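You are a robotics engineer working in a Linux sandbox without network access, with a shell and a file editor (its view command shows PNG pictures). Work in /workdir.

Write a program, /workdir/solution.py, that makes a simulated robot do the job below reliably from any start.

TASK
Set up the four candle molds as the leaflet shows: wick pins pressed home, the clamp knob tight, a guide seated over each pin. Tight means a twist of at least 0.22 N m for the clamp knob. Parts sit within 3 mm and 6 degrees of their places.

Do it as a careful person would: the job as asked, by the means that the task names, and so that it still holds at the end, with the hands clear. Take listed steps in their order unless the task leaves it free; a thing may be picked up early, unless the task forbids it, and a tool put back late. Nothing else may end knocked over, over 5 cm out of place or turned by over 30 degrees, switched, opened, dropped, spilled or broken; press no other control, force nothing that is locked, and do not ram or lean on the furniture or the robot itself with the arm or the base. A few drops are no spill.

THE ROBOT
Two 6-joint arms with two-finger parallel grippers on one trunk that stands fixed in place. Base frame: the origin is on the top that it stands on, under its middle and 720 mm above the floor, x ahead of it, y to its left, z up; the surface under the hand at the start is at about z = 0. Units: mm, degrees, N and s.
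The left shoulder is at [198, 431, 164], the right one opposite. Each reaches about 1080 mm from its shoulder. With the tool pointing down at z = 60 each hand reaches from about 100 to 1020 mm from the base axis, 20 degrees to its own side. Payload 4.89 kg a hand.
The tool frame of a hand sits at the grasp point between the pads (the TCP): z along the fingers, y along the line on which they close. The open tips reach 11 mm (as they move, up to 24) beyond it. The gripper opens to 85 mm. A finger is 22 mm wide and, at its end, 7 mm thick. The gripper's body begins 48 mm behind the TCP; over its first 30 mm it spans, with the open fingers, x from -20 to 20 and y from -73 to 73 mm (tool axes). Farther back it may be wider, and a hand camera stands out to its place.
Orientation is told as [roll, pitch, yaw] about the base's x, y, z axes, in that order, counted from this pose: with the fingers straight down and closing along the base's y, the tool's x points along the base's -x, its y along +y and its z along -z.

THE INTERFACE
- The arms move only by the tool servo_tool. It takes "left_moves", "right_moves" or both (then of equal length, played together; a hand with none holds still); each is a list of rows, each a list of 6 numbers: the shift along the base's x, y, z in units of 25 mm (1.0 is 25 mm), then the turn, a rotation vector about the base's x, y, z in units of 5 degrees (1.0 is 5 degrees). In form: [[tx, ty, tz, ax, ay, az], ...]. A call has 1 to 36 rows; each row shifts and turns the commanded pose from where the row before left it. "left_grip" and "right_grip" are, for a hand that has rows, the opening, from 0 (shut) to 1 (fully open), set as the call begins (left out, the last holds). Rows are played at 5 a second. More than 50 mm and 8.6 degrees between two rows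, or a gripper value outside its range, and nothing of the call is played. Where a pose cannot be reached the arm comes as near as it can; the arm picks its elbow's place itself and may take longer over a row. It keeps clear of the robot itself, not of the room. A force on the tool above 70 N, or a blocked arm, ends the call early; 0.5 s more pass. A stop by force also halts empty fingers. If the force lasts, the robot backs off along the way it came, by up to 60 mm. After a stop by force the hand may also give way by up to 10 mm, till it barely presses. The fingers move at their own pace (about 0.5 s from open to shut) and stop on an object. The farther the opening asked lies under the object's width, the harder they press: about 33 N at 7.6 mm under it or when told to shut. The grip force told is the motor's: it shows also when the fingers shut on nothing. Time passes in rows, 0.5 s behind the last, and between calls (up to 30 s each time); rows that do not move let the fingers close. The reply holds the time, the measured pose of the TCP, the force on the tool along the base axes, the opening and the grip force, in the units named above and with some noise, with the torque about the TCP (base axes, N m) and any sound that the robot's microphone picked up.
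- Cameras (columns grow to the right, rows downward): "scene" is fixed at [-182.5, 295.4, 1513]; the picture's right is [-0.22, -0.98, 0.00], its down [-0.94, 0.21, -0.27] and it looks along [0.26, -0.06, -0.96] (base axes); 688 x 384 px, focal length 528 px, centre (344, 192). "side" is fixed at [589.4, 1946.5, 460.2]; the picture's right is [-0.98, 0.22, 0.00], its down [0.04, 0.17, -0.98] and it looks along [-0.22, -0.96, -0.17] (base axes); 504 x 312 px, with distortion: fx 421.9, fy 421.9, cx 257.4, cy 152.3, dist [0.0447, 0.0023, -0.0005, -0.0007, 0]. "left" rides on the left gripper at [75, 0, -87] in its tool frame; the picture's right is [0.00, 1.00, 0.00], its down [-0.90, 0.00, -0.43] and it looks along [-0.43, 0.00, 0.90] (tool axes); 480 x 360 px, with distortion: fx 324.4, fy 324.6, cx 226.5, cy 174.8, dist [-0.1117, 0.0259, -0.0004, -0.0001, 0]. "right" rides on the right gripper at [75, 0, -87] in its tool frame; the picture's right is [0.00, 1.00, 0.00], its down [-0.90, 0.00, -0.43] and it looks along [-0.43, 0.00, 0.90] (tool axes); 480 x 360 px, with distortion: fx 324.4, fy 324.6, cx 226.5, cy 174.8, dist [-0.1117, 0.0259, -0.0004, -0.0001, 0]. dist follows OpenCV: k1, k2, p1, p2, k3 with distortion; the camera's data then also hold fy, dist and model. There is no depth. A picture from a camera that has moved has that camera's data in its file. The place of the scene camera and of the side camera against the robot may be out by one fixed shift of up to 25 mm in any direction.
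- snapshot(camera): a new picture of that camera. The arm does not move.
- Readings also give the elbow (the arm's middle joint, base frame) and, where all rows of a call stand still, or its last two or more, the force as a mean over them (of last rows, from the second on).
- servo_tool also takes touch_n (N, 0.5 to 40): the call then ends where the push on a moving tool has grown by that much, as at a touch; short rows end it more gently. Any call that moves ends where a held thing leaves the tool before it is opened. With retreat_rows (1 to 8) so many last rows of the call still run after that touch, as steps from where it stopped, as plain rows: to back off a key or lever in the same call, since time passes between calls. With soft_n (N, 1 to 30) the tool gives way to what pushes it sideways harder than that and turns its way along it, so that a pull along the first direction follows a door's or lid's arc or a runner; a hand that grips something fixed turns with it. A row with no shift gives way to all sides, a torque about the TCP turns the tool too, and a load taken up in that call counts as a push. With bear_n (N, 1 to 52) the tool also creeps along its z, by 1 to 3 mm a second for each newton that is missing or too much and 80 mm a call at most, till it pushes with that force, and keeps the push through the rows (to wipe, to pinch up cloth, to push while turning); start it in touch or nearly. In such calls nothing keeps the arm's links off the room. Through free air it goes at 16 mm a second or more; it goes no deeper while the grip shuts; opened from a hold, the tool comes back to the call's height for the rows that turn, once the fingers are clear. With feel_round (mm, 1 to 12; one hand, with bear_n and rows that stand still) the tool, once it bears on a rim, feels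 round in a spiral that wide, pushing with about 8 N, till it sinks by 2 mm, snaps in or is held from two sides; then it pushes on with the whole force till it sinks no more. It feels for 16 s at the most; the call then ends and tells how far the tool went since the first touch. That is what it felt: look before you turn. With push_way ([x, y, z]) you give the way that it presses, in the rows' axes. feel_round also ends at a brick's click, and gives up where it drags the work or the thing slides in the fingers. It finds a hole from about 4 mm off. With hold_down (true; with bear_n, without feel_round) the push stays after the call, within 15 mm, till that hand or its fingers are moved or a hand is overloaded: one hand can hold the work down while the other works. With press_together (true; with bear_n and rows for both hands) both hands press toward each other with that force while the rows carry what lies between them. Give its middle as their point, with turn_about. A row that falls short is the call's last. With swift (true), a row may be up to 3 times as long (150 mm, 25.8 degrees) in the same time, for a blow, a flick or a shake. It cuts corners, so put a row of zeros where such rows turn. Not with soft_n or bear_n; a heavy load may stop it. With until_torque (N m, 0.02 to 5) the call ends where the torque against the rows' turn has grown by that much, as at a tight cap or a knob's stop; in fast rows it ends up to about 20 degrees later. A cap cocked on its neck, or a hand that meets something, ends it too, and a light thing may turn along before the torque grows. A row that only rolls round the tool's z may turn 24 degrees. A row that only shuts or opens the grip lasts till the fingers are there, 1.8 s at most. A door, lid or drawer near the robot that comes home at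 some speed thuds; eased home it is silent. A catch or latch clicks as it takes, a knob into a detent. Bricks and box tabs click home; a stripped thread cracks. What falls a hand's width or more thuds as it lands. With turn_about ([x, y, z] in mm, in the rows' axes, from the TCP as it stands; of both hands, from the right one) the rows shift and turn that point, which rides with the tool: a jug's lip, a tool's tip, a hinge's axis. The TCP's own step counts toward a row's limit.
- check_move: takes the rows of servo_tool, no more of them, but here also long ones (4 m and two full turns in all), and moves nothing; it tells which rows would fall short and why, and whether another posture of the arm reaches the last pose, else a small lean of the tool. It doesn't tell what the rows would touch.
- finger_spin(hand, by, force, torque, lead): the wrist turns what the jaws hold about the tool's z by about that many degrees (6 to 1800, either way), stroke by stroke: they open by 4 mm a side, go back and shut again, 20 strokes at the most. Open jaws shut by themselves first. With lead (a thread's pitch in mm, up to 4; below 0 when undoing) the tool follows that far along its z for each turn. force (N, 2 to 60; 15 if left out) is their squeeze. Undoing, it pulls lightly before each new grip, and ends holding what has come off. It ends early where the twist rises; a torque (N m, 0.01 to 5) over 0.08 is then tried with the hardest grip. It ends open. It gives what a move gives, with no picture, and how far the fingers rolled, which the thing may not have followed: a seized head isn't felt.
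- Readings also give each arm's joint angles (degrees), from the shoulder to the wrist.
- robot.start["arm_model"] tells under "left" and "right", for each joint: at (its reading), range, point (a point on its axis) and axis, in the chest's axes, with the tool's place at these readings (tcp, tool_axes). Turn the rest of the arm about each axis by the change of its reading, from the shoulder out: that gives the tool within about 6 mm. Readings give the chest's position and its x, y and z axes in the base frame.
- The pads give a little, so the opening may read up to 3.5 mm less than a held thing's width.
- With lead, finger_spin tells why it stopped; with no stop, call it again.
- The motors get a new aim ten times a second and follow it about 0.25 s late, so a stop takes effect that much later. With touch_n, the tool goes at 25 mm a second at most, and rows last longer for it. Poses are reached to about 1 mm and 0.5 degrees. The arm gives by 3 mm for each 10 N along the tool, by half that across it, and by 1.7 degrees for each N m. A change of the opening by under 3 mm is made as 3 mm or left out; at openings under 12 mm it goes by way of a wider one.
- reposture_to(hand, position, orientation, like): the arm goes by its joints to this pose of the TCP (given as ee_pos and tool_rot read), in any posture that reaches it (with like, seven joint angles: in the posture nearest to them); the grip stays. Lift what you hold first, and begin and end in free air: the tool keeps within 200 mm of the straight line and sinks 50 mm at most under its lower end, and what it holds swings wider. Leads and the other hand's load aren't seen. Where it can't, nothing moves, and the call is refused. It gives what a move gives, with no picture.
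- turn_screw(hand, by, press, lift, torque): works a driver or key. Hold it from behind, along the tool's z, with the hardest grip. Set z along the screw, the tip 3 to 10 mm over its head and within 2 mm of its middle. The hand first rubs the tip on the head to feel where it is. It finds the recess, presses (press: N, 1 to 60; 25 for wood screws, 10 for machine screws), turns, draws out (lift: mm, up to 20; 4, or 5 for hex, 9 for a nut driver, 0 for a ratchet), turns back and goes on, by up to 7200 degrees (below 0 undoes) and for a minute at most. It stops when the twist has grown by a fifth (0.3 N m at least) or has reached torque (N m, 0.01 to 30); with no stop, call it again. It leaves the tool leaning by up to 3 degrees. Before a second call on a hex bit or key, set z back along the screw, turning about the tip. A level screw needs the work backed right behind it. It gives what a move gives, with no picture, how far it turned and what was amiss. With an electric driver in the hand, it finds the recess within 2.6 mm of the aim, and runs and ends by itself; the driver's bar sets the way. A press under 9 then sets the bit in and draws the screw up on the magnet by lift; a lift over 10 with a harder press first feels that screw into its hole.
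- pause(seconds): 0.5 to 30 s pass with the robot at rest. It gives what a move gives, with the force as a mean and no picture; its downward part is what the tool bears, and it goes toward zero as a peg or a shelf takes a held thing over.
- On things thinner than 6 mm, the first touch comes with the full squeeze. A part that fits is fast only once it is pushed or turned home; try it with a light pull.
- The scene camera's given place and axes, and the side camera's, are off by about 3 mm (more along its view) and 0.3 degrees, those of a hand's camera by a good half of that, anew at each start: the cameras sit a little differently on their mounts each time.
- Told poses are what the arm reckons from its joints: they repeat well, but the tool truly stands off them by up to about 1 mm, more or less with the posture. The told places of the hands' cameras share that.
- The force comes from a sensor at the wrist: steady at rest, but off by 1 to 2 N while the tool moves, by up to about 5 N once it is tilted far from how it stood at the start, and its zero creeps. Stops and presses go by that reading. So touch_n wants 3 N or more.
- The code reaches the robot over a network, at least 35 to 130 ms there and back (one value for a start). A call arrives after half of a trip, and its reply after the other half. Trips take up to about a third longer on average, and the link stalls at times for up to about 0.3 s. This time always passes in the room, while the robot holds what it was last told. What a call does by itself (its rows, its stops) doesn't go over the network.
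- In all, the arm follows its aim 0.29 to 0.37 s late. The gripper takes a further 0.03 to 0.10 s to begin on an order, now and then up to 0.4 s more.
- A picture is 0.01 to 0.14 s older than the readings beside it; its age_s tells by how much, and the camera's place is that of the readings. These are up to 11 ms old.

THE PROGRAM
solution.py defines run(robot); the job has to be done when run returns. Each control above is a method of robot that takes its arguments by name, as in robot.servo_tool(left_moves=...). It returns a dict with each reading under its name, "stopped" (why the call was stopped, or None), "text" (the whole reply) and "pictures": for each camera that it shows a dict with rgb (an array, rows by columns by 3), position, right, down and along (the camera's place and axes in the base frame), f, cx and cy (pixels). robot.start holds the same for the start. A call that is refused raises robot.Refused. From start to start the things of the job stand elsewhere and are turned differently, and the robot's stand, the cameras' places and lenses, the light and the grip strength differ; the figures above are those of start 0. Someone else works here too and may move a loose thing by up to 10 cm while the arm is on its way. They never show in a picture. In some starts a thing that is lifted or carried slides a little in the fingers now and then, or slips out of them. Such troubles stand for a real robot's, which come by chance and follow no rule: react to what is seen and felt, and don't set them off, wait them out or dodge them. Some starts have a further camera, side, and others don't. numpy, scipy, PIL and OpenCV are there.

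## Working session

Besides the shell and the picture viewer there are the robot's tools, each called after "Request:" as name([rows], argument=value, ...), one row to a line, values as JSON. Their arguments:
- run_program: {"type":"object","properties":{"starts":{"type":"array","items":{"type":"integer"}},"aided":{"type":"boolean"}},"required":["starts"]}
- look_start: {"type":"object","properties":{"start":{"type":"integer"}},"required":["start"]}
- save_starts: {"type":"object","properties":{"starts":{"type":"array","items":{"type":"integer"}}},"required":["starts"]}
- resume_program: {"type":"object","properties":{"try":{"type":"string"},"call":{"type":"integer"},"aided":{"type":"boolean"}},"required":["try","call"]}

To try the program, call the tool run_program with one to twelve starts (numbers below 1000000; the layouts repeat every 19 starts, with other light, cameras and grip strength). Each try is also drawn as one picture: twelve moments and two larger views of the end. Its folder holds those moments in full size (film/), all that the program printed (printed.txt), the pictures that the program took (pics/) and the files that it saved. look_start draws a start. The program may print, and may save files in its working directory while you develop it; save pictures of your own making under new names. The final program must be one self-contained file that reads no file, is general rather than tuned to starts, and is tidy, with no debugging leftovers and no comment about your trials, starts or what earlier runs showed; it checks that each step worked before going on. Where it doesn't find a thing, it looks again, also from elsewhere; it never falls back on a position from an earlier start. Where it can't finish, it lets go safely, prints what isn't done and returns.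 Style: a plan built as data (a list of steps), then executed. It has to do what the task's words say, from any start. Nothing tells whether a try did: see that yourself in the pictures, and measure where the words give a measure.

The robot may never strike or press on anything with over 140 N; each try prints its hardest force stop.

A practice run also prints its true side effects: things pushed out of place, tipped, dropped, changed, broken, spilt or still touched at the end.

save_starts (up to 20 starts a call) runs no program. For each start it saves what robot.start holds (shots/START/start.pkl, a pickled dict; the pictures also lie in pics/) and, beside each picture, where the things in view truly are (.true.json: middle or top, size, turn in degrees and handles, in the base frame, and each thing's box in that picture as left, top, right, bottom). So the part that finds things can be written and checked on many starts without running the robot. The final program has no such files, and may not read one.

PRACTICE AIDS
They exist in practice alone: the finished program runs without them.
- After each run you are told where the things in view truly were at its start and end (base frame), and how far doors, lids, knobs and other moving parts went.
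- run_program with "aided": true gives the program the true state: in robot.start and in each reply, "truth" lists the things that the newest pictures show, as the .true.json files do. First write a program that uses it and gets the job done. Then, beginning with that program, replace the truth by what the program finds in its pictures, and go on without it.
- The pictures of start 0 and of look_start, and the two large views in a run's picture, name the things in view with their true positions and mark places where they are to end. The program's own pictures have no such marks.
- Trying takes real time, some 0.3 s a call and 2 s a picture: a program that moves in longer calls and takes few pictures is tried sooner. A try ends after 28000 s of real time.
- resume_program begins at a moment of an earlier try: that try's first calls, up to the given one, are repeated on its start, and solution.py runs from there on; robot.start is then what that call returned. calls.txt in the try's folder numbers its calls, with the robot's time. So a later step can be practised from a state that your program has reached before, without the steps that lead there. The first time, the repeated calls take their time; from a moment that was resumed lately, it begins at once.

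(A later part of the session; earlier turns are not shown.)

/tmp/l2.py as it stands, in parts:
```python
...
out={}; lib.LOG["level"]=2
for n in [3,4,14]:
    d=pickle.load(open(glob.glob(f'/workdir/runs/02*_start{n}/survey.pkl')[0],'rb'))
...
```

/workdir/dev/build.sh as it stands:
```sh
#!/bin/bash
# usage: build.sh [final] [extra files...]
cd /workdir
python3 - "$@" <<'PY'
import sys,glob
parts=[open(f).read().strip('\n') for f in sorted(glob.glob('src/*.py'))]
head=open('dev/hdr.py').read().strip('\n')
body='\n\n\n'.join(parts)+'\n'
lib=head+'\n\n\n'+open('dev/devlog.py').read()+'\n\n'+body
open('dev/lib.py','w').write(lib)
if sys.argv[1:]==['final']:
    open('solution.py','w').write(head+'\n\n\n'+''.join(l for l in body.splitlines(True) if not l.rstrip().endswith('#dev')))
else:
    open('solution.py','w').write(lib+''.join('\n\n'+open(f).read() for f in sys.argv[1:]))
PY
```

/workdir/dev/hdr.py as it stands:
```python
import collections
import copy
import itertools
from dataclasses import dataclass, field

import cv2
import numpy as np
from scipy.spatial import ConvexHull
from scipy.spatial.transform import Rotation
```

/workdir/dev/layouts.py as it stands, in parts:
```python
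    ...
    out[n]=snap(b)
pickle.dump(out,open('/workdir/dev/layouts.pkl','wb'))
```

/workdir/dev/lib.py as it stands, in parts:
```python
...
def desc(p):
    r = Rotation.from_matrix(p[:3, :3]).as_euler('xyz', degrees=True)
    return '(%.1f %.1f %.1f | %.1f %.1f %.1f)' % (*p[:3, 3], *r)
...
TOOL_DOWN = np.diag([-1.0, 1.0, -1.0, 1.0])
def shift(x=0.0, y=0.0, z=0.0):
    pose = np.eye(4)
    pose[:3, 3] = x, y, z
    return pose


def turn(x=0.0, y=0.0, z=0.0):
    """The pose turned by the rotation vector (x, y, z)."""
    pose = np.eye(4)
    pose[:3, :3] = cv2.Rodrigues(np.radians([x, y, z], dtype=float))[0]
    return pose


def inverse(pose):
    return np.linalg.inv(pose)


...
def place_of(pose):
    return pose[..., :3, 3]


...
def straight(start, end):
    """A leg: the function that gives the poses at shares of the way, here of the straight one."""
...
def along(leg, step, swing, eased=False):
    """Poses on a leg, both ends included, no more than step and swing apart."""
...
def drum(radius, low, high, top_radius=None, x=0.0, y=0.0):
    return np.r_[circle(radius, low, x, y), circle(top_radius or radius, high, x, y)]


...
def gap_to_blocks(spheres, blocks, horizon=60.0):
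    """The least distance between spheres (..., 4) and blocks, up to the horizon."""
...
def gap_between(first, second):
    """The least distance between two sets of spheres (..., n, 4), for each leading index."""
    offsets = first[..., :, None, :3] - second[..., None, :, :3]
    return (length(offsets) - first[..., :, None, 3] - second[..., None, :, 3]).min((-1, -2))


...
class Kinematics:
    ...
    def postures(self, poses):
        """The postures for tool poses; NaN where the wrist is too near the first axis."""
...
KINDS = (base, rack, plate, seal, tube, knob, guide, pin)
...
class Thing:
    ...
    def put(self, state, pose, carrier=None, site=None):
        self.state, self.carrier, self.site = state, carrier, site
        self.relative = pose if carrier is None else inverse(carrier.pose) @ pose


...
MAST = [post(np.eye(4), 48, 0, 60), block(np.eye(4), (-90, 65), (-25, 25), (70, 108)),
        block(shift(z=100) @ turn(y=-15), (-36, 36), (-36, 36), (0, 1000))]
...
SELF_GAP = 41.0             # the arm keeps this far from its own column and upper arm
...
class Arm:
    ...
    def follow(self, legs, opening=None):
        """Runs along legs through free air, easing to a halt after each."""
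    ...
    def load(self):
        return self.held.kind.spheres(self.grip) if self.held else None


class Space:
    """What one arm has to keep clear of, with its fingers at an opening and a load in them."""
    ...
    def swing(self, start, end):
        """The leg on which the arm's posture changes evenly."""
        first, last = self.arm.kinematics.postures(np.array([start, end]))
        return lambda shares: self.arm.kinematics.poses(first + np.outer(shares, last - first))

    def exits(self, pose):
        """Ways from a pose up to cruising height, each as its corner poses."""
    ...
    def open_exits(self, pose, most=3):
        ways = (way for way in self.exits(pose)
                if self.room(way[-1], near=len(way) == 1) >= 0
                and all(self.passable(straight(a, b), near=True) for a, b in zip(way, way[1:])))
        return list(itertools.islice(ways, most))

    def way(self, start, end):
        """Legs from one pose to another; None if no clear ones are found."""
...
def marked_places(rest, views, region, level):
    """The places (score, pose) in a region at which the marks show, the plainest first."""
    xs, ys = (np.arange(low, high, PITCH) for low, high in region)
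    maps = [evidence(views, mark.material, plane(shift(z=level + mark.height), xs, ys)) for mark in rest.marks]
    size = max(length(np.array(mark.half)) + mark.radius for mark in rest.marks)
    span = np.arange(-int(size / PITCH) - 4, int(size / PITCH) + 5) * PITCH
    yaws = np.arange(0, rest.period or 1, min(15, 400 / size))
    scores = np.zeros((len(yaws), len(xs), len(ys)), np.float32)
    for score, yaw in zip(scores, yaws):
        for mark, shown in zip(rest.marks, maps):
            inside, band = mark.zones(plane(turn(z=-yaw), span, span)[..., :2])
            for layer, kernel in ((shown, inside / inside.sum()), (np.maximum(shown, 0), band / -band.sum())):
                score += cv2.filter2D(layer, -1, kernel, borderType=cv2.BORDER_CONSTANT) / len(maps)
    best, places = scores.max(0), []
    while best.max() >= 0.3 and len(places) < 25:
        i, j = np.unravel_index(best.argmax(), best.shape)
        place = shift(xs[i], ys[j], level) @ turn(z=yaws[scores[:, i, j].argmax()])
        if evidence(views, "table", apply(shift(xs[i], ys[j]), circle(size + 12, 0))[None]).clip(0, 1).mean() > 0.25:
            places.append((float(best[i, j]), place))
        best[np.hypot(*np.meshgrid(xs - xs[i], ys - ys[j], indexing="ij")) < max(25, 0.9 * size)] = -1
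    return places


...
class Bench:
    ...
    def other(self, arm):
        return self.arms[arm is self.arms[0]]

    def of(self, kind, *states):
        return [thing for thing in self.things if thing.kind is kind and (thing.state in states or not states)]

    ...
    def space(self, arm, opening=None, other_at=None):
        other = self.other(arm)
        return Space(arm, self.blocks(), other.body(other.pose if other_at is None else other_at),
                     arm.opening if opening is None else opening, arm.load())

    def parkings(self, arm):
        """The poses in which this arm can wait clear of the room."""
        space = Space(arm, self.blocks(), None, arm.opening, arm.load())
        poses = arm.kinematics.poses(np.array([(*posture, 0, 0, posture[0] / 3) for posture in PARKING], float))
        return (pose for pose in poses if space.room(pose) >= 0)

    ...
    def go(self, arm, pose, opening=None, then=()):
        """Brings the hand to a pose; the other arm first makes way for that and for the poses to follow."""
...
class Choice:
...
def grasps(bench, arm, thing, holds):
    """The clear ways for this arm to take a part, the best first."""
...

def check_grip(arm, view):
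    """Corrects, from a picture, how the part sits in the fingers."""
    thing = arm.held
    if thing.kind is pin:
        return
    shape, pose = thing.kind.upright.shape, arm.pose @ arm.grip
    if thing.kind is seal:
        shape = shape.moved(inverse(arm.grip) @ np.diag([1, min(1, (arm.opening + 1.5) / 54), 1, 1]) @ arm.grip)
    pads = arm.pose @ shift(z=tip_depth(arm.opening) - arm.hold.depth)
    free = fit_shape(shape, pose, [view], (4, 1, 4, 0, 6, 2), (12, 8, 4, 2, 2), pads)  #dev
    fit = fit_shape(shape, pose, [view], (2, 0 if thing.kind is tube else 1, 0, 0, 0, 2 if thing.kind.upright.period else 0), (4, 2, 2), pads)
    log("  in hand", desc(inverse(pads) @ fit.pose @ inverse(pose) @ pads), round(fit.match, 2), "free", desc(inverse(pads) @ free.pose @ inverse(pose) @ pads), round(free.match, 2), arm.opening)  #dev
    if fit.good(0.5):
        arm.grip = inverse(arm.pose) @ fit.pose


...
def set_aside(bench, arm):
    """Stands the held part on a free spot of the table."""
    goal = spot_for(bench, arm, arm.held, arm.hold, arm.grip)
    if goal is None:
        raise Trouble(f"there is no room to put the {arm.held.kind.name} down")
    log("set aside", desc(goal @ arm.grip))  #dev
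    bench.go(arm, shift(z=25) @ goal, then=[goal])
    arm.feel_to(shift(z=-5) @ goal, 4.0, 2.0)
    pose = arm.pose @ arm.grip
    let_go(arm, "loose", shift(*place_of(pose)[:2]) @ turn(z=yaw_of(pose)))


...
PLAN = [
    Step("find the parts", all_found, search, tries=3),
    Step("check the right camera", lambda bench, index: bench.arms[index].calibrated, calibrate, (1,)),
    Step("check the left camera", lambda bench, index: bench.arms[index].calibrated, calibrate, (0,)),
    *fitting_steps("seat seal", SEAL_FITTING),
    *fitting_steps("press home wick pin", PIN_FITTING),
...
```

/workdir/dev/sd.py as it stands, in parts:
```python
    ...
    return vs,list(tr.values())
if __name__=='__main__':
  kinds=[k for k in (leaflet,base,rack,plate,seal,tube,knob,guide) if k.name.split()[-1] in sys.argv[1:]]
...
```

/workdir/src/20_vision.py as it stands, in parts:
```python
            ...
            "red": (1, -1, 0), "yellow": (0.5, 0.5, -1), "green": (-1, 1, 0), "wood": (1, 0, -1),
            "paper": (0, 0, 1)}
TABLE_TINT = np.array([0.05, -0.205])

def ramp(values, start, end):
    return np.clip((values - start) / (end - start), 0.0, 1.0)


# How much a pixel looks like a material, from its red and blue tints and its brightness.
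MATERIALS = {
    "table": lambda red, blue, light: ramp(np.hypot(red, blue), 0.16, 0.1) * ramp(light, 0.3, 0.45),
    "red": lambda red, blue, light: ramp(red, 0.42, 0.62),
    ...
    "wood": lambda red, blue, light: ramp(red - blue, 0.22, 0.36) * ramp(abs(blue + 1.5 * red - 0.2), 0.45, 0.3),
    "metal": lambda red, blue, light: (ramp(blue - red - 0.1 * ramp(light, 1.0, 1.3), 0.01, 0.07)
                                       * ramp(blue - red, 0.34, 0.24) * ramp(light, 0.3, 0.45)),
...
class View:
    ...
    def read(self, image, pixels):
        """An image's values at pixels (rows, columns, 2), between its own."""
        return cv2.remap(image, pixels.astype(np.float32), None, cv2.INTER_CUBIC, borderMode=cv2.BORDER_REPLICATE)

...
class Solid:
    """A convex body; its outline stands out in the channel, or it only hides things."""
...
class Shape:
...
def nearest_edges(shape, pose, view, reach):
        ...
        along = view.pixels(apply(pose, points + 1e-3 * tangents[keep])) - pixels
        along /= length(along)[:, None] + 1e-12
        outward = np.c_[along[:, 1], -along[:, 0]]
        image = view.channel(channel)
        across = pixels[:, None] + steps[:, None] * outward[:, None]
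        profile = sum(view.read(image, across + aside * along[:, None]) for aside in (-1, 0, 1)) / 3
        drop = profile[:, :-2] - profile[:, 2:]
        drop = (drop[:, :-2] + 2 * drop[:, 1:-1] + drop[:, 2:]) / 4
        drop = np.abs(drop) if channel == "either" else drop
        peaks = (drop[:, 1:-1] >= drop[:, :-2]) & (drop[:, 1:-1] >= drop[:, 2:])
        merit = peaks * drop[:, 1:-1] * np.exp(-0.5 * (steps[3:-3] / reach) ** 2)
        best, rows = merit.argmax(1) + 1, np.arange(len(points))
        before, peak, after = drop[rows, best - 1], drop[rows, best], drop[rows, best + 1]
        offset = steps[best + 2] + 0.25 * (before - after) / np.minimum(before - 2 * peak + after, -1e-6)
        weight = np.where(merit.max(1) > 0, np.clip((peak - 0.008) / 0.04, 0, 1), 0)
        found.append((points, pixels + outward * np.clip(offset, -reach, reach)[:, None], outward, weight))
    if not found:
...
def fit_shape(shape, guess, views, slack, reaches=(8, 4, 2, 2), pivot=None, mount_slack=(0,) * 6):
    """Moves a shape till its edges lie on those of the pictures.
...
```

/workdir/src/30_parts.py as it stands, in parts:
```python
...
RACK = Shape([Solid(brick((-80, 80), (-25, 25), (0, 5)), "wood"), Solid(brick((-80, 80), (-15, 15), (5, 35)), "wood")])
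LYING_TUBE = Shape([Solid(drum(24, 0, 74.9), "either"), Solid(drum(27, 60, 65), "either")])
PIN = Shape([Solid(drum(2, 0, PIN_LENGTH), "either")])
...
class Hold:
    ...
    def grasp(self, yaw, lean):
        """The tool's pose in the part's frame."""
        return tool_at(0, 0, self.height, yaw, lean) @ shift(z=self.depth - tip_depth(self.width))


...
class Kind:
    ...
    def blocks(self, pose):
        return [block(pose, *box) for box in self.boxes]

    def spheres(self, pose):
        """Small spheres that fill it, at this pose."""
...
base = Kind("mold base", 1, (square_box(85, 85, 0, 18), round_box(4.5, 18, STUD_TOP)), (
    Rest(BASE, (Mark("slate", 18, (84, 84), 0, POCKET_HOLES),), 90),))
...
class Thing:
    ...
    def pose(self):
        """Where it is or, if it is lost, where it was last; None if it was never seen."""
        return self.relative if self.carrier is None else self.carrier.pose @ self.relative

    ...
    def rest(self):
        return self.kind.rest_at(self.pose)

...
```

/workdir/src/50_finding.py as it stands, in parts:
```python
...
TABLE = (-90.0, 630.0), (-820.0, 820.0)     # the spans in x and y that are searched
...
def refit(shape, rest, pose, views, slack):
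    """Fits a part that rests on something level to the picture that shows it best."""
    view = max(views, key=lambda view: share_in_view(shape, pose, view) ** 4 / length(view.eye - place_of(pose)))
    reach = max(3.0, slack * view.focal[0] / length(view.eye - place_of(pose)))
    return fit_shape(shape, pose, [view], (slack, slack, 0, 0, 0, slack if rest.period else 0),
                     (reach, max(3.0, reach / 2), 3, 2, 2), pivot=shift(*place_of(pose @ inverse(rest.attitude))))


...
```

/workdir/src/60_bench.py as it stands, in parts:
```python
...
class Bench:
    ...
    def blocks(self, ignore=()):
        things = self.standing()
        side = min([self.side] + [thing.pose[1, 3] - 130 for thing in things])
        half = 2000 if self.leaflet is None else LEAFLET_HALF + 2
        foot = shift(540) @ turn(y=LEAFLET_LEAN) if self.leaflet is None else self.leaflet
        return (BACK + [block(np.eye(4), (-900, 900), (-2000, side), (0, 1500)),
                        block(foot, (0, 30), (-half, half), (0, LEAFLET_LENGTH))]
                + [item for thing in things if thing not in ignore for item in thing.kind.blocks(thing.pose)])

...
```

```bash
cd /workdir/dev; cp /tmp/l2.py l2.py; python3 l2.py | grep -E "knob|lost|leaflet|tube 1|rack|guide"
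```

```text
   leaflet (523.6 42.9 0.0 | 0.0 36.0 -0.1) 0.4826217645202719 0.6513157894736842
   sighting pin rack 0 0.88 (297.5 -132.5 0.0 | 0.0 0.0 82.0) 0.97 1.0
   sighting pin rack 0 0.36 (475.0 807.5 0.0 | 0.0 0.0 178.4) 0.0 0.55
   sighting mold tube 1 0.58 (515.0 -737.5 0.0 | 0.0 0.0 177.9) 0.0 0.42
   sighting mold tube 1 0.54 (162.5 -740.0 0.0 | 0.0 0.0 0.0) 0.0 0.48
   sighting mold tube 1 0.53 (157.5 -627.5 0.0 | 0.0 0.0 84.3) 0.3 0.7
   sighting mold tube 1 0.39 (460.0 -655.0 0.0 | 0.0 0.0 121.7) 0.15 0.79
   sighting mold tube 1 0.35 (592.5 240.0 0.0 | 0.0 0.0 177.9) 0.6 0.42
   sighting mold tube 1 0.33 (152.5 -667.5 0.0 | 0.0 0.0 84.3) 0.33 0.65
   sighting mold tube 1 0.33 (495.0 -702.5 0.0 | 0.0 0.0 131.1) 0.0 0.67
   sighting mold tube 1 0.33 (367.5 -735.0 0.0 | 0.0 0.0 177.9) 0.25 0.66
   sighting mold tube 1 0.33 (407.5 -735.0 0.0 | 0.0 0.0 177.9) 0.0 0.69
   sighting mold tube 1 0.33 (322.5 -735.0 0.0 | 0.0 0.0 177.9) 0.21 0.69
   sighting mold tube 1 0.33 (475.0 -737.5 0.0 | 0.0 0.0 177.9) 0.0 0.68
   sighting mold tube 1 0.32 (235.0 -737.5 0.0 | 0.0 0.0 177.9) 0.34 0.68
   sighting mold tube 1 0.3 (282.5 -735.0 0.0 | 0.0 0.0 177.9) 0.0 0.69
   sighting mold tube 1 0.3 (337.5 -650.0 0.0 | 0.0 0.0 9.4) 0.33 1.0
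   sighting clamp knob 0 0.98 (475.0 -15.0 0.0 | 0.0 0.0 0.0) 0.39 1.0
   sighting pin guide 0 0.98 (525.0 -287.5 0.0 | 0.0 0.0 0.0) 1.0 1.0
   sighting pin guide 0 0.97 (147.5 -35.0 0.0 | 0.0 0.0 57.6) 1.0 1.0
   sighting pin guide 0 0.9 (405.0 -42.5 0.0 | 0.0 0.0 28.8) 0.98 1.0
   sighting pin guide 0 0.88 (425.0 152.5 0.0 | 0.0 0.0 43.2) 1.0 1.0
3 lost ['clamp knob'] max err 2.0 (523.57 42.90 0.00 | 0.00 36.00 -0.07) 0.2 4.7
   sighting pin rack 0 0.81 (217.5 5.0 0.0 | 0.0 0.0 82.0) 1.0 0.86
   sighting mold tube 1 0.64 (590.0 475.0 0.0 | 0.0 0.0 0.0) 0.49 1.0
   sighting mold tube 1 0.58 (105.0 -505.0 0.0 | 0.0 0.0 -154.0) 0.51 0.61
   sighting mold tube 1 0.56 (515.0 -735.0 0.0 | 0.0 0.0 177.9) 0.0 0.4
   sighting mold tube 1 0.54 (152.5 -725.0 0.0 | 0.0 0.0 84.3) 0.0 0.52
   sighting mold tube 1 0.53 (605.0 252.5 0.0 | 0.0 0.0 -88.5) 0.38 0.78
   sighting mold tube 1 0.46 (170.0 -517.5 0.0 | 0.0 0.0 -172.7) 0.6 0.72
   sighting mold tube 1 0.42 (612.5 365.0 0.0 | 0.0 0.0 -107.2) 0.38 1.0
   sighting mold tube 1 0.39 (607.5 440.0 0.0 | 0.0 0.0 93.6) 0.29 1.0
   sighting mold tube 1 0.39 (527.5 267.5 0.0 | 0.0 0.0 -97.8) 0.36 0.75
   sighting mold tube 1 0.37 (-82.5 -267.5 0.0 | 0.0 0.0 168.5) 0.55 0.55
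   sighting mold tube 1 0.37 (497.5 127.5 0.0 | 0.0 0.0 74.9) 0.53 1.0
   sighting mold tube 1 0.37 (477.5 -555.0 0.0 | 0.0 0.0 -163.4) 0.34 0.75
   sighting mold tube 1 0.37 (537.5 312.5 0.0 | 0.0 0.0 74.9) 0.39 1.0
   sighting mold tube 1 0.37 (172.5 -570.0 0.0 | 0.0 0.0 0.0) 0.4 0.78
   sighting mold tube 1 0.36 (605.0 325.0 0.0 | 0.0 0.0 93.6) 0.47 1.0
   sighting mold tube 1 0.36 (432.5 -560.0 0.0 | 0.0 0.0 -4.2) 0.52 0.91
   sighting mold tube 1 0.35 (555.0 -557.5 0.0 | 0.0 0.0 -172.7) 0.35 0.64
   sighting mold tube 1 0.34 (445.0 -732.5 0.0 | 0.0 0.0 177.9) 0.44 0.68
   sighting mold tube 1 0.33 (272.5 -732.5 0.0 | 0.0 0.0 177.9) 0.22 0.73
   sighting mold tube 1 0.33 (375.0 -730.0 0.0 | 0.0 0.0 177.9) 0.25 0.8
   sighting mold tube 1 0.33 (155.0 -675.0 0.0 | 0.0 0.0 84.3) 0.37 0.7
   sighting mold tube 1 0.33 (495.0 -700.0 0.0 | 0.0 0.0 131.1) 0.33 0.7
   sighting mold tube 1 0.32 (530.0 77.5 0.0 | 0.0 0.0 131.1) 0.33 0.45
   sighting mold tube 1 0.32 (157.5 -627.5 0.0 | 0.0 0.0 84.3) 0.37 0.7
   sighting mold tube 1 0.32 (565.0 445.0 0.0 | 0.0 0.0 -107.2) 0.55 1.0
   sighting clamp knob 0 0.96 (427.5 2.5 0.0 | 0.0 0.0 0.0) 0.32 1.0
   sighting pin guide 0 0.96 (330.0 5.0 0.0 | 0.0 0.0 14.4) 1.0 1.0
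   sighting pin guide 0 0.94 (535.0 -25.0 0.0 | 0.0 0.0 129.6) 0.93 1.0
   sighting pin guide 0 0.85 (82.5 135.0 0.0 | 0.0 0.0 72.0) 1.0 1.0
   sighting pin guide 0 0.75 (325.0 -97.5 0.0 | 0.0 0.0 158.4) 1.0 1.0
4 lost ['clamp knob'] max err 2.5 False 0.2 4.9
   leaflet (534.2 -77.2 0.0 | 0.0 36.0 1.3) 0.39407939224370886 0.5416666666666666
   sighting pin rack 0 0.82 (225.0 -207.5 0.0 | 0.0 0.0 86.8) 1.0 1.0
   sighting pin rack 0 0.36 (470.0 760.0 0.0 | 0.0 0.0 0.0) 0.23 0.97
   sighting mold tube 1 0.7 (150.0 -727.5 0.0 | 0.0 0.0 -88.5) 0.42 0.7
   sighting mold tube 1 0.64 (295.0 342.5 0.0 | 0.0 0.0 168.5) 0.8 1.0
   sighting mold tube 1 0.58 (515.0 -737.5 0.0 | 0.0 0.0 177.9) 0.0 0.4
   sighting mold tube 1 0.47 (190.0 -725.0 0.0 | 0.0 0.0 -88.5) 0.34 0.76
   sighting mold tube 1 0.47 (330.0 -727.5 0.0 | 0.0 0.0 -88.5) 0.39 0.67
   sighting mold tube 1 0.46 (230.0 -727.5 0.0 | 0.0 0.0 84.3) 0.31 0.69
   sighting mold tube 1 0.45 (392.5 -725.0 0.0 | 0.0 0.0 84.3) 0.44 0.75
   sighting mold tube 1 0.45 (462.5 -725.0 0.0 | 0.0 0.0 -88.5) 0.41 0.73
   sighting mold tube 1 0.43 (285.0 -735.0 0.0 | 0.0 0.0 177.9) 0.32 0.67
   sighting clamp knob 0 0.94 (435.0 -270.0 0.0 | 0.0 0.0 0.0) 0.88 1.0
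   sighting pin guide 0 0.98 (582.5 -342.5 0.0 | 0.0 0.0 28.8) 1.0 1.0
   sighting pin guide 0 0.93 (127.5 -142.5 0.0 | 0.0 0.0 72.0) 1.0 1.0
   sighting pin guide 0 0.9 (435.0 -335.0 0.0 | 0.0 0.0 144.0) 0.93 1.0
   sighting pin guide 0 0.85 (472.5 -77.5 0.0 | 0.0 0.0 43.2) 0.9 1.0
   sighting pin guide 0 0.66 (547.5 715.0 0.0 | 0.0 0.0 43.2) 0.0 1.0
   sighting pin guide 0 0.31 (620.0 702.5 0.0 | 0.0 0.0 14.4) 0.12 1.0
14 lost [] max err 4.4 (534.20 -77.23 0.00 | 0.00 36.00 1.34) 0.2 5.0
```

```bash
cd /workdir; python3 - <<'E'
p='src/20_vision.py'; s=open(p).read()
s=s.replace('''"paper": (0, 0, 1)}
TABLE''','''"paper": (0, 0, 1), "shaded": (1 / 9, 1 / 9, 1 / 9)}
TABLE''')
s=s.replace('''drop = np.abs(drop) if channel == "either" else drop''','''drop = np.abs(drop) if channel in ("either", "shaded") else drop''')
s=s.replace('''# How much a pixel looks''','''def coolness(red, blue, light):
    """How much bluer than the table a pixel is, beyond what glare makes it."""
    return blue - red - 0.1 * ramp(light, 1.0, 1.3)


# How much a pixel looks''')
s=s.replace('''ramp(np.hypot(red, blue), 0.16, 0.1) * ramp(light, 0.3, 0.45),''','''(ramp(np.hypot(red, blue), 0.2, 0.14) * ramp(light, 0.3, 0.45)
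                                       * ramp(coolness(red, blue, light), 0.07, 0.02)),''')
s=s.replace("ramp(blue - red - 0.1 * ramp(light, 1.0, 1.3), 0.01, 0.07)","ramp(coolness(red, blue, light), 0.02, 0.07)")
open(p,'w').write(s)
p='src/30_parts.py'; s=open(p).read()
s=s.replace('''LYING_TUBE = Shape([Solid(drum(24, 0, 74.9), "either"), Solid(drum(27, 60, 65), "either")])''','''LYING_TUBE = Shape([Solid(drum(24, 0, 74.9), "shaded"), Solid(drum(27, 60, 65), "shaded")])''')
open(p,'w').write(s)
p='src/50_finding.py'; s=open(p).read()
s=s.replace('''    return fit_shape(shape, pose, [view], (slack, slack, 0, 0, 0, slack if rest.period else 0),
                     (reach, max(3.0, reach / 2), 3, 2, 2), pivot=shift(*place_of(pose @ inverse(rest.attitude))))
''','''    starts = [pose @ turn(z=yaw) for yaw in ((0, 20, -20) if rest.period == 60 else (0,))]
    fits = [fit_shape(shape, start, [view], (slack, slack, 0, 0, 0, slack if rest.period else 0),
                      (reach, max(3.0, reach / 2), 3, 2, 2), pivot=shift(*place_of(pose @ inverse(rest.attitude))))
            for start in starts]
    return max(fits, key=lambda fit: fit.match)
''')
open(p,'w').write(s)
p='src/60_bench.py'; s=open(p).read()
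s=s.replace('foot = shift(540)','foot = shift(500)')
open(p,'w').write(s)
E
bash dev/build.sh; cd dev; sed -i 's/for n in \[3,4,14\]/for n in [0,1,2,3,4,5,6,7,8,9,14]/' l2.py;  python3 l2.py | awk '/lost/{print} /tube 1/{if ($5+$(NF-1)>0.85) print} /tube 0|knob|rack/{if ($5+$(NF-1)<1.45) print}'; python3 layouts.py >/dev/null
```

```text
0 lost [] max err 4.8 False 0.2 4.9
   sighting pin rack 0 0.38 (472.5 762.5 0.0 | 0.0 0.0 0.0) 0.2 0.8
1 lost [] max err 3.0 (560.46 -2.87 0.00 | -0.00 36.00 -0.25) 0.2 4.8
   sighting pin rack 0 0.33 (490.0 810.0 0.0 | 0.0 0.0 178.4) 0.0 0.52
2 lost [] max err 3.6 False 0.2 4.6
   sighting pin rack 0 0.36 (475.0 807.5 0.0 | 0.0 0.0 178.4) 0.0 0.55
   sighting mold tube 1 0.34 (592.5 240.0 0.0 | 0.0 0.0 177.9) 0.6 0.42
3 lost [] max err 2.0 (523.57 42.90 0.00 | 0.00 36.00 -0.07) 0.2 4.5
   sighting mold tube 1 0.65 (590.0 475.0 0.0 | 0.0 0.0 0.0) 0.49 1.0
4 lost [] max err 2.5 False 0.2 4.7
   sighting mold tube 0 0.65 (445.0 485.0 0.0 | 0.0 0.0 0.0) 0.77 1.0
   sighting mold tube 0 0.52 (410.0 637.5 0.0 | 0.0 0.0 0.0) 0.89 1.0
   sighting mold tube 0 0.36 (122.5 305.0 0.0 | 0.0 0.0 0.0) 0.9 1.0
5 lost [] max err 5.0 False 0.2 4.7
6 lost [] max err 3.2 False 0.2 4.9
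   sighting mold tube 1 0.59 (590.0 310.0 0.0 | 0.0 0.0 0.0) 0.39 1.0
7 lost [] max err 4.5 False 0.2 4.8
   sighting pin rack 0 0.4 (470.0 762.5 0.0 | 0.0 0.0 0.0) 0.0 0.84
   sighting mold tube 1 0.48 (595.0 287.5 0.0 | 0.0 0.0 -4.2) 0.38 1.0
   sighting mold tube 1 0.37 (557.5 277.5 0.0 | 0.0 0.0 -97.8) 0.53 0.84
8 lost [] max err 3.6 False 0.2 4.7
   sighting mold tube 1 0.66 (592.5 437.5 0.0 | 0.0 0.0 0.0) 0.43 1.0
9 lost ['pin guide'] max err 3.7 False 0.2 4.8
   sighting pin rack 0 0.36 (470.0 760.0 0.0 | 0.0 0.0 0.0) 0.23 0.97
   sighting mold tube 1 0.63 (295.0 342.5 0.0 | 0.0 0.0 168.5) 0.69 1.0
14 lost [] max err 4.4 (534.20 -77.23 0.00 | 0.00 36.00 1.34) 0.2 5.3
```

```bash
cd /workdir; sed -i 's/while best.max() >= 0.3 and/while best.max() >= 0.22 and/' src/50_finding.py; bash dev/build.sh; cat > dev/off.py <<'E'
# kinematic stand-in: runs the plan on known layouts without pictures
import sys; sys.path.insert(0,'/workdir/dev')
import lib, pickle, time, numpy as np
from lib import *
KN={k.name:k for k in KINDS}
def restore(b,st):
    for t,(name,state,c,rel,site) in zip(b.things,st['things']):
        t.state,t.relative,t.site=state,rel,site; t.carrier=None if c is None else b.things[c]
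    b.leaflet=st['leaflet']
class Rb:
    offline=True
    class Refused(Exception): pass
    def __init__(s,n): s.start=pickle.load(open(f'/workdir/shots/{n%19}/start.pkl','rb')); s.rows=0
WID={h.squeeze:h.width for k in KINDS for r in k.rests for h in r.holds}
def play(a,poses,opening=None,**o):
    poses=list(poses); a.robot.rows+=len(poses)+3
    if not poses: return None
    a.pose=a.aim=poses[-1]; a.reply['clock']=a.robot.rows/5
    if opening is not None: a.opening=opening+2 if opening in WID and len(poses)==3 and np.allclose(poses[0],poses[-1]) and opening<a.opening else opening
    return None
def setup(n,st):
    b=Bench(Rb(n)); restore(b,st)
    for a in b.arms: a.calibrated=True
    return b
def stub():
    lib.Arm.play=play; lib.Bench.look=lambda b,a:None
    for f in ('sight','check_grip','inspect','aim_at_support','review'): setattr(lib,f,lambda *a,**k:None)
    def sd(b,arm,seat):
        t,arm.held=arm.held,None; t.put('fitted',shift(z=-7)@seat,b.base); arm.opening=51; arm.follow([straight(arm.aim,shift(z=65)@arm.aim)]); b.tight=True
    lib.screw_down=sd
def execute(b,verbose=False):
    ev=[]
    lib.log=lambda *a,**k:(ev.append(a),verbose and print(*a))
    for s in PLAN:
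        if s.action is lib.fit_part:
            try: s.action(b,*s.arguments)
            except Trouble as e: return 'FAIL %s: %s'%(s.title,e),ev
    return 'ok',ev
LEAF={0:(560,200),2:(560,125),4:(500,200),5:(540,200),6:(540,150),7:(540,100),8:(520,60),9:(540,200)}
def layouts():
    L=pickle.load(open('/workdir/dev/layouts.pkl','rb'))
    for n,st in L.items():
        if st['leaflet'] is None: st['leaflet']=shift(*LEAF[n])@turn(y=36)
        st['things']=[t if t[1]!='lost' else (t[0],'loose',None,shift(587,-60),None) for t in st['things']]
    return L
if __name__=='__main__':
    stub(); L=layouts()
    for n in [int(a) for a in sys.argv[1:]] or L:
        b=setup(n,L[n]); t0=time.time(); r,ev=execute(b,len(sys.argv)==2)
        print(n,r,'takes',' '.join(e[1].split()[1][:2]+e[2][0].upper() if e[0]=='take' else '>' for e in ev if e[0] in('take','set aside')),'rows %ds cpu %.0fs'%(b.robot.rows/5,time.time()-t0),flush=True)
E
cd dev; timeout 550 python3 off.py
```

```text
0 ok takes seR seL seL > seL tuL > seL > seL piL piR piR piR tuL tuL tuL tuL > tuL plR > plR knL guR guL guR guR rows 735s cpu 30s
1 FAIL lay on the clamp plate: the left arm finds no clear way takes seL seL seR seL > seL piR piR piR piR tuL tuL tuL tuL plL rows 448s cpu 17s
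2 FAIL stand tube 2: the right arm finds no clear way takes seL seR seL seL > seL piR piR piR piR tuL tuR rows 355s cpu 10s
3 FAIL seat seal 4: the left arm finds no clear way takes seL seR seL seL > rows 124s cpu 11s
4 FAIL lay on the clamp plate: the left arm finds no clear way takes seR seL seL seL > seL piL piL piR piR tuL tuR tuL tuL plL rows 443s cpu 7s
5 ok takes seL seL seL > seL tuL > seL > seL piL piL piR piR tuL tuL tuL tuL > tuL plR > plR knL guL guR guR > guL guL > guL rows 785s cpu 22s
6 ok takes seR seR seL seL > seL piL piR piR piR tuL tuL tuL tuL > tuL plR knL guL guL guR guL > guL rows 673s cpu 9s
7 FAIL press home wick pin 3: the right arm finds no clear way takes seL seR seL seL > seL piL piL piR rows 230s cpu 12s
8 FAIL press home wick pin 3: no wick pin can be brought to its place takes seL seL seR seL > seL piL piR rows 227s cpu 29s
9 FAIL seat guide 4: no pin guide can be brought to its place takes seL seL seL tuL > seL > seL piL piL piR piR tuL tuR tuL tuL > tuL plR > plR knL guL guL guL rows 661s cpu 13s
14 FAIL stand tube 4: no mold tube can be brought to its place takes seL seR seL seL piR piR piR piR tuL tuR tuL rows 402s cpu 5s
```

```bash
cd /workdir/dev; cat > why.py <<'E'
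from off import *
def why(sp,poses,near=False):
    g=sp.arm.spheres(poses,sp.opening,sp.load)
    if g is None:
        P=sp.arm.kinematics.postures(np.reshape(poses,(-1,4,4))); return 'joints '+str(P[0].round())+str(P[-1].round())
    hand,load=g['hand'],g['load']; front=np.concatenate([hand,g['wrist']],1); limbs=np.concatenate([g['upper arm'],g['forearm'],g['wrist']],1); trunk=np.concatenate([g['column'],g['upper arm']],1)
    d=dict(floor=10*(hand[...,2]-hand[...,3]).min(),hand=gap_to_blocks(hand,sp.blocks)-(2 if near else 14),limbs=gap_to_blocks(limbs,sp.blocks)-8,mast=gap_to_blocks(np.concatenate([hand,limbs],1),MAST)-6,self=gap_between(front,trunk).min()-SELF_GAP,fore=gap_between(g['forearm'],g['column']).min()-SELF_GAP)
    if load.size: d.update(loadtrunk=gap_between(load,trunk).min()-8,load=gap_to_blocks(load,MAST+([] if near else sp.blocks))-(0 if near else 16))
    if sp.other is not None: d['other']=gap_between(np.concatenate([hand,load,limbs],1),sp.other).min()-SELF_GAP
    out={k:round(v) for k,v in d.items() if v<0}
    for k,s in (('hand',hand),('limbs',limbs)):
        if k in out: out[k+'_by']=[place_of(b.pose).round().tolist() for b in sp.blocks if gap_to_blocks(s,[b])<14]
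    return out
if __name__=='__main__':
  stub(); L=layouts(); go=Bench.go
  def go2(b,arm,pose,opening=None,then=()):
    try: go(b,arm,pose,opening,then)
    except NoWay:
        o=b.other(arm); print(' NOWAY',arm.name,'from',desc(arm.pose@TOOL_DOWN),'to',desc(pose@TOOL_DOWN),arm.kinematics.postures(pose).round(),'other',desc(o.pose@TOOL_DOWN),o.kinematics.postures(o.pose).round())
        for parked in [o.pose]+list(b.parkings(o)):
            sp=b.space(arm,opening,parked); r=why(Space(arm,[],sp.other,sp.opening,sp.load),[pose,*then],True)
            legs=not r and sp.way(arm.aim,pose)
            print('   ',o.kinematics.postures(parked).round(),r,'exits',len(sp.open_exits(arm.aim)),len(sp.open_exits(pose)),'legs',bool(legs),'aside',b.space(o).way(o.aim,parked) is not None)
        raise
  Bench.go=go2
  for n in map(int,sys.argv[1:]):
    b=setup(n,L[n]); r,ev=execute(b); print(n,r,desc(b.base.pose))
    if 'can be brought' in r:
        k=KN[r.split('no ')[1].split(' can')[0]]
        for t in b.of(k,'loose'):
            print('  thing',desc(t.pose))
            for a in b.arms:
                print('   ',a.name,'grasps',len(list(grasps(b,a,t,t.rest.holds))))
                h=t.rest.holds[0]
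                for yaw in h.yaws[::max(1,len(h.yaws)//4)]:
                    c=Choice(a,t,h,h.grasp(yaw,h.leans[0])); print('      ',yaw,why(Space(a,b.blocks([t]),None,h.opening,None),c.way_in,True))
E
python3 why.py 1 2 3 7
```

```text
 NOWAY left from (262.7 -397.8 51.6 | 0.0 0.0 69.7) to (391.9 -39.4 181.6 | 0.0 0.0 64.4) [[ 40. 551. 259.  -0.  -0. 105.]] other (450.2 -319.5 402.1 | 0.0 0.0 -3.3) [[ -5. 380. 480.  -0.  -0.  -2.]]
    [[ -5. 380. 480.  -0.  -0.  -2.]] {} exits 0 3 legs False aside True
    [[-20. 380. 480.  -0.  -0.  -7.]] {} exits 0 3 legs False aside True
    [[ -5. 380. 480.  -0.  -0.  -2.]] {} exits 0 3 legs False aside True
    [[-10. 600. 480.  -0.  -0.  -3.]] {} exits 0 3 legs False aside False
    [[-10. 330. 600.  -0.  -0.  -3.]] {} exits 0 3 legs False aside True
    [[ 15. 600. 500.  -0.  -0.   5.]] {} exits 0 3 legs False aside True
1 FAIL lay on the clamp plate: the left arm finds no clear way (391.9 -39.4 0.0 | 0.0 0.0 19.4)
 NOWAY right from (195.6 315.5 90.6 | 0.0 0.0 90.0) to (269.0 167.4 220.6 | 0.0 0.0 -44.7) [[ 58. 609. 298.  -0.  -0. 103.]] other (-219.4 735.9 382.1 | 0.0 0.0 100.0) [[-150.  400.  460.   -0.   -0.  -50.]]
    [[-150.  400.  460.   -0.   -0.  -50.]] {} exits 0 3 legs False aside True
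    [[-110.  400.  460.   -0.   -0.  -37.]] {} exits 0 3 legs False aside False
    [[-70. 380. 460.  -0.  -0. -23.]] {'other': -6} exits 0 0 legs False aside False
    [[-150.  400.  460.   -0.   -0.  -50.]] {} exits 0 3 legs False aside True
    [[-40. 400. 460.  -0.  -0. -13.]] {'other': -22} exits 0 0 legs False aside False
    [[-20. 380. 480.  -0.  -0.  -7.]] {'other': -8} exits 0 3 legs False aside False
    [[ -5. 380. 480.  -0.  -0.  -2.]] {} exits 0 3 legs False aside False
    [[-10. 600. 480.  -0.  -0.  -3.]] {'other': -13} exits 0 0 legs False aside False
    [[-10. 330. 600.  -0.  -0.  -3.]] {} exits 0 3 legs False aside False
    [[ 15. 600. 500.  -0.  -0.   5.]] {} exits 0 1 legs False aside False
2 FAIL stand tube 2: the right arm finds no clear way (311.3 125.6 0.0 | 0.0 0.0 0.3)
 NOWAY left from (-0.7 286.0 47.2 | 0.0 30.0 -150.0) to (343.8 323.4 52.2 | -0.0 30.0 -60.0) [[ 11. 376.  98.  21.  22. -45.]] other (462.8 -423.9 402.1 | 0.0 0.0 -13.3) [[-20. 380. 480.  -0.  -0.  -7.]]
    [[-20. 380. 480.  -0.  -0.  -7.]] {} exits 3 3 legs False aside True
    [[-20. 380. 480.  -0.  -0.  -7.]] {} exits 3 3 legs False aside True
    [[ -5. 380. 480.  -0.  -0.  -2.]] {} exits 3 3 legs False aside True
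    [[-10. 600. 480.  -0.  -0.  -3.]] {} exits 3 3 legs False aside True
    [[-10. 330. 600.  -0.  -0.  -3.]] {} exits 3 3 legs False aside True
    [[ 15. 600. 500.  -0.  -0.   5.]] {} exits 3 3 legs False aside True
3 FAIL seat seal 4: the left arm finds no clear way (275.2 107.8 0.0 | 0.0 0.0 3.4)
 NOWAY right from (463.0 -424.2 402.0 | 0.0 0.0 -13.3) to (183.7 174.5 124.0 | 0.0 0.0 50.7) [[ 66. 592. 202.  -0.  -0.  15.]] other (175.3 258.1 148.8 | 0.0 0.0 -174.3) [[  12.  146.  227.   -0.   -0. -162.]]
    [[  12.  146.  227.   -0.   -0. -162.]] {'other': -61} exits 3 0 legs False aside True
    [[-110.  400.  460.   -0.   -0.  -37.]] {} exits 3 3 legs True aside False
    [[-70. 380. 460.  -0.  -0. -23.]] {} exits 3 0 legs False aside False
    [[-150.  400.  460.   -0.   -0.  -50.]] {} exits 3 3 legs True aside False
    [[-20. 380. 480.  -0.  -0.  -7.]] {'other': -30} exits 3 0 legs False aside True
    [[ -5. 380. 480.  -0.  -0.  -2.]] {'other': -12} exits 3 0 legs False aside True
    [[-10. 600. 480.  -0.  -0.  -3.]] {'other': -20} exits 3 0 legs False aside True
    [[-10. 330. 600.  -0.  -0.  -3.]] {'other': -20} exits 3 0 legs False aside True
    [[ 15. 600. 500.  -0.  -0.   5.]] {'other': -1} exits 3 0 legs False aside True
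7 FAIL press home wick pin 3: the right arm finds no clear way (221.3 220.5 0.0 | 0.0 0.0 5.7)
```

```bash
cd /workdir/dev; cat > why2.py <<'E'
from why import *
stub(); L=layouts()
def show(sp,start,end):
    K=sp.arm.kinematics
    ex=sp.open_exits(start); en=sp.open_exits(end)
    for w in list(sp.exits(start))[:4]: print('  exit',[K.postures(p)[0].round().tolist() for p in w][-1],[why(sp,along(straight(a,b),10,5),True) for a,b in zip(w,w[1:])],why(sp,w[-1]))
    for o in ex:
        for det in (None,(560,420),(430,520)):
            st=[o[-1],en[0][-1]]
            if det:
                e=K.postures(np.array(st)); e[:,1:5]=*det,0,0; st[1:1]=K.poses(e)
            print('  ',K.postures(o[-1])[0].round(),det,[why(sp,along(sp.swing(a,b),16,5)) for a,b in zip(st,st[1:])])
go=Bench.go
def go2(b,arm,pose,opening=None,then=()):
    try: go(b,arm,pose,opening,then)
    except NoWay:
        if n==7: o=b.other(arm); show(b.space(o),o.aim,next(b.parkings(o)))
        else: show(b.space(arm,opening),arm.aim,pose)
        raise
Bench.go=go2
for n in (1,2,3,7):
    b=setup(n,L[n]); print(n,execute(b)[0])
E
python3 why2.py | cut -c1-260; python3 why.py 8 9 14 | cut -c1-200
```

```text
  exit [67.0, 832.0, 259.0, -0.0, -0.0, 137.0] [{'other': -6}] {'other': -6}
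  exit [68.0, 923.0, 259.0, -0.0, -0.0, 138.0] [{}, 'joints [ 67. 832. 189.  -0.  -0. 137.][ 68. 923. 259.  -0.  -0. 138.]'] joints [ 68. 923. 259.  -0.  -0. 138.][ 68. 923. 259.  -0.  -0. 138.]
  exit [68.0, 923.0, 259.0, -0.0, -0.0, 138.0] [{}, 'joints [ 67. 832. 229.  -0.  -0. 137.][ 68. 923. 259.  -0.  -0. 138.]'] joints [ 68. 923. 259.  -0.  -0. 138.][ 68. 923. 259.  -0.  -0. 138.]
  exit [67.0, 832.0, 389.0, -0.0, -0.0, 137.0] ['joints [ 67. 832. 129.  -0.  -0. 137.][ 67. 832. 389.  -0.  -0. 137.]'] joints [ 67. 832. 389.  -0.  -0. 137.][ 67. 832. 389.  -0.  -0. 137.]
1 FAIL lay on the clamp plate: the left arm finds no clear way
  exit [69.0, 736.0, 298.0, -0.0, -0.0, -21.0] [{'other': -10}] {'other': -10}
  exit [70.0, 827.0, 298.0, -0.0, -0.0, -20.0] [{}, {'other': -31}] {'other': -31}
  exit [70.0, 827.0, 298.0, -0.0, -0.0, -20.0] [{}, {'other': -31}] {'other': -31}
  exit [69.0, 736.0, 428.0, -0.0, -0.0, -21.0] [{'other': -56}] {'other': -55}
2 FAIL stand tube 2: the right arm finds no clear way
  exit [99.0, 217.0, 223.0, 20.0, 23.0, -47.0] [{'self': -2}] {}
  exit [107.0, 350.0, 223.0, 23.0, 20.0, -39.0] [{}, {}] {}
  exit [110.0, 373.0, 223.0, 24.0, 19.0, -36.0] [{}, {}] {}
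  exit [99.0, 217.0, 353.0, 20.0, 23.0, -47.0] [{'self': -2}] {}
   [107. 350. 223.  23.  20. -39.] None [{'mast': -38}]
   [107. 350. 223.  23.  20. -39.] (560, 420) [{'mast': -78}, {'mast': -80, 'other': -49}, {}]
   [107. 350. 223.  23.  20. -39.] (430, 520) [{'mast': -34}, {'mast': -78, 'load': -51}, {}]
   [110. 373. 223.  24.  19. -36.] None [{'mast': -51}]
   [110. 373. 223.  24.  19. -36.] (560, 420) [{'mast': -73}, {'mast': -81, 'other': -49}, {}]
   [110. 373. 223.  24.  19. -36.] (430, 520) [{'mast': -20}, {'mast': -78, 'load': -50}, {}]
   [107. 350. 353.  23.  20. -39.] None [{'mast': -29}]
   [107. 350. 353.  23.  20. -39.] (560, 420) [{'mast': -78}, {'mast': -80, 'other': -49}, {}]
   [107. 350. 353.  23.  20. -39.] (430, 520) [{'mast': -34}, {'mast': -78, 'load': -51}, {}]
3 FAIL seat seal 4: the left arm finds no clear way
  exit [12.0, 146.0, 253.0, -0.0, -0.0, -162.0] [{}] {}
  exit [12.0, 146.0, 383.0, -0.0, -0.0, -162.0] [{}] {}
  exit [27.0, 256.0, 383.0, -0.0, -0.0, -147.0] [{}, {}] {}
  exit [27.0, 256.0, 383.0, -0.0, -0.0, -147.0] [{}, {}] {}
   [  12.  146.  253.   -0.   -0. -162.] None [{'limbs': -9, 'limbs_by': [[175.0, 258.0, 74.0]]}]
   [  12.  146.  253.   -0.   -0. -162.] (560, 420) [{}, {'limbs': -9, 'limbs_by': [[175.0, 258.0, 74.0]]}, {}]
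   [  12.  146.  253.   -0.   -0. -162.] (430, 520) [{}, {'limbs': -9, 'limbs_by': [[175.0, 258.0, 74.0]]}, {}]
   [  12.  146.  383.   -0.   -0. -162.] None [{'limbs': -9, 'limbs_by': [[175.0, 258.0, 74.0]]}]
   [  12.  146.  383.   -0.   -0. -162.] (560, 420) [{}, {'limbs': -9, 'limbs_by': [[175.0, 258.0, 74.0]]}, {}]
   [  12.  146.  383.   -0.   -0. -162.] (430, 520) [{}, {'limbs': -9, 'limbs_by': [[175.0, 258.0, 74.0]]}, {}]
   [  27.  256.  383.   -0.   -0. -147.] None [{'limbs': -9, 'limbs_by': [[175.0, 258.0, 74.0]]}]
   [  27.  256.  383.   -0.   -0. -147.] (560, 420) [{}, {'limbs': -9, 'limbs_by': [[175.0, 258.0, 74.0]]}, {}]
   [  27.  256.  383.   -0.   -0. -147.] (430, 520) [{}, {'limbs': -9, 'limbs_by': [[175.0, 258.0, 74.0]]}, {}]
7 FAIL press home wick pin 3: the right arm finds no clear way
8 FAIL press home wick pin 3: no wick pin can be brought to its place (361.8 0.1 0.0 | 0.0 0.0 88.5)
  thing (166.6 -201.5 5.0 | 0.0 0.0 107.3)
    left grasps 0
       0 joints [ 68. 616. 251.  -0.  -0. 175.][ 68. 616. 152.  -0.  -0. 175.]
       90 {'hand': -6, 'hand_by': [[155.0, -163.0, 62.0]]}
       180 {}
       270 {'hand': -6, 'hand_by': [[155.0, -163.0, 62.0]]}
    right grasps 0
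       0 {'limbs': -31, 'limbs_by': [[0.0, -1295.0, 750.0]]}
       90 {'hand': -6, 'limbs': -31, 'hand_by': [[155.0, -163.0, 62.0]], 'limbs_by': [[0.0, -1295.0, 750.0]]}
       180 {'limbs': -31, 'limbs_by': [[0.0, -1295.0, 750.0]]}
       270 {'hand': -6, 'limbs': -31, 'self': -6, 'hand_by': [[155.0, -163.0, 62.0]], 'limbs_by': [[0.0, -1295.0, 750.0]]}
  thing (154.8 -163.3 5.0 | 0.0 0.0 107.3)
    left grasps 0
       0 joints [ 68. 576. 251.  -0.  -0. 175.][ 68. 576. 152.  -0.  -0. 175.]
       90 {'hand': -6, 'hand_by': [[167.0, -201.0, 62.0]]}
       180 {}
       270 {'hand': -6, 'hand_by': [[167.0, -201.0, 62.0]]}
    right grasps 0
       0 {'limbs': -44, 'limbs_by': [[0.0, -1295.0, 750.0]]}
       90 {'hand': -6, 'limbs': -44, 'hand_by': [[167.0, -201.0, 62.0]], 'limbs_by': [[0.0, -1295.0, 750.0]]}
       180 {'limbs': -44, 'limbs_by': [[0.0, -1295.0, 750.0]]}
       270 {'hand': -6, 'limbs': -44, 'hand_by': [[167.0, -201.0, 62.0]], 'limbs_by': [[0.0, -1295.0, 750.0]]}
9 FAIL seat guide 4: no pin guide can be brought to its place (277.6 198.6 0.0 | 0.0 0.0 -0.0)
  thing (587.0 -60.0 0.0 | 0.0 0.0 0.0)
    left grasps 0
       90 {'hand': -23, 'hand_by': [[770.0, 0.0, 68.0]]}
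       270 {'hand': -23, 'hand_by': [[770.0, 0.0, 68.0], [649.0, 200.0, 124.0]]}
    right grasps 0
       90 {'hand': -23, 'hand_by': [[770.0, 0.0, 68.0]]}
       270 {'hand': -23, 'hand_by': [[770.0, 0.0, 68.0], [649.0, 200.0, 124.0]]}
14 FAIL stand tube 4: no mold tube can be brought to its place (276.1 -0.3 0.0 | 0.0 0.0 -0.2)
  thing (333.1 330.6 24.0 | 0.0 87.2 166.1)
    left grasps 0
       0 joints [  nan   nan -361.   nan   nan   nan][  nan   nan -308.   nan   nan   nan]
       180 joints [ nan  nan 107.  nan  nan  nan][nan nan 49. nan nan nan]
    right grasps 0
       0 joints [  80.  807. -361.  175.   48.   83.][  76.  795. -308.  180.   48.   90.]
       180 {'mast': -29}
```

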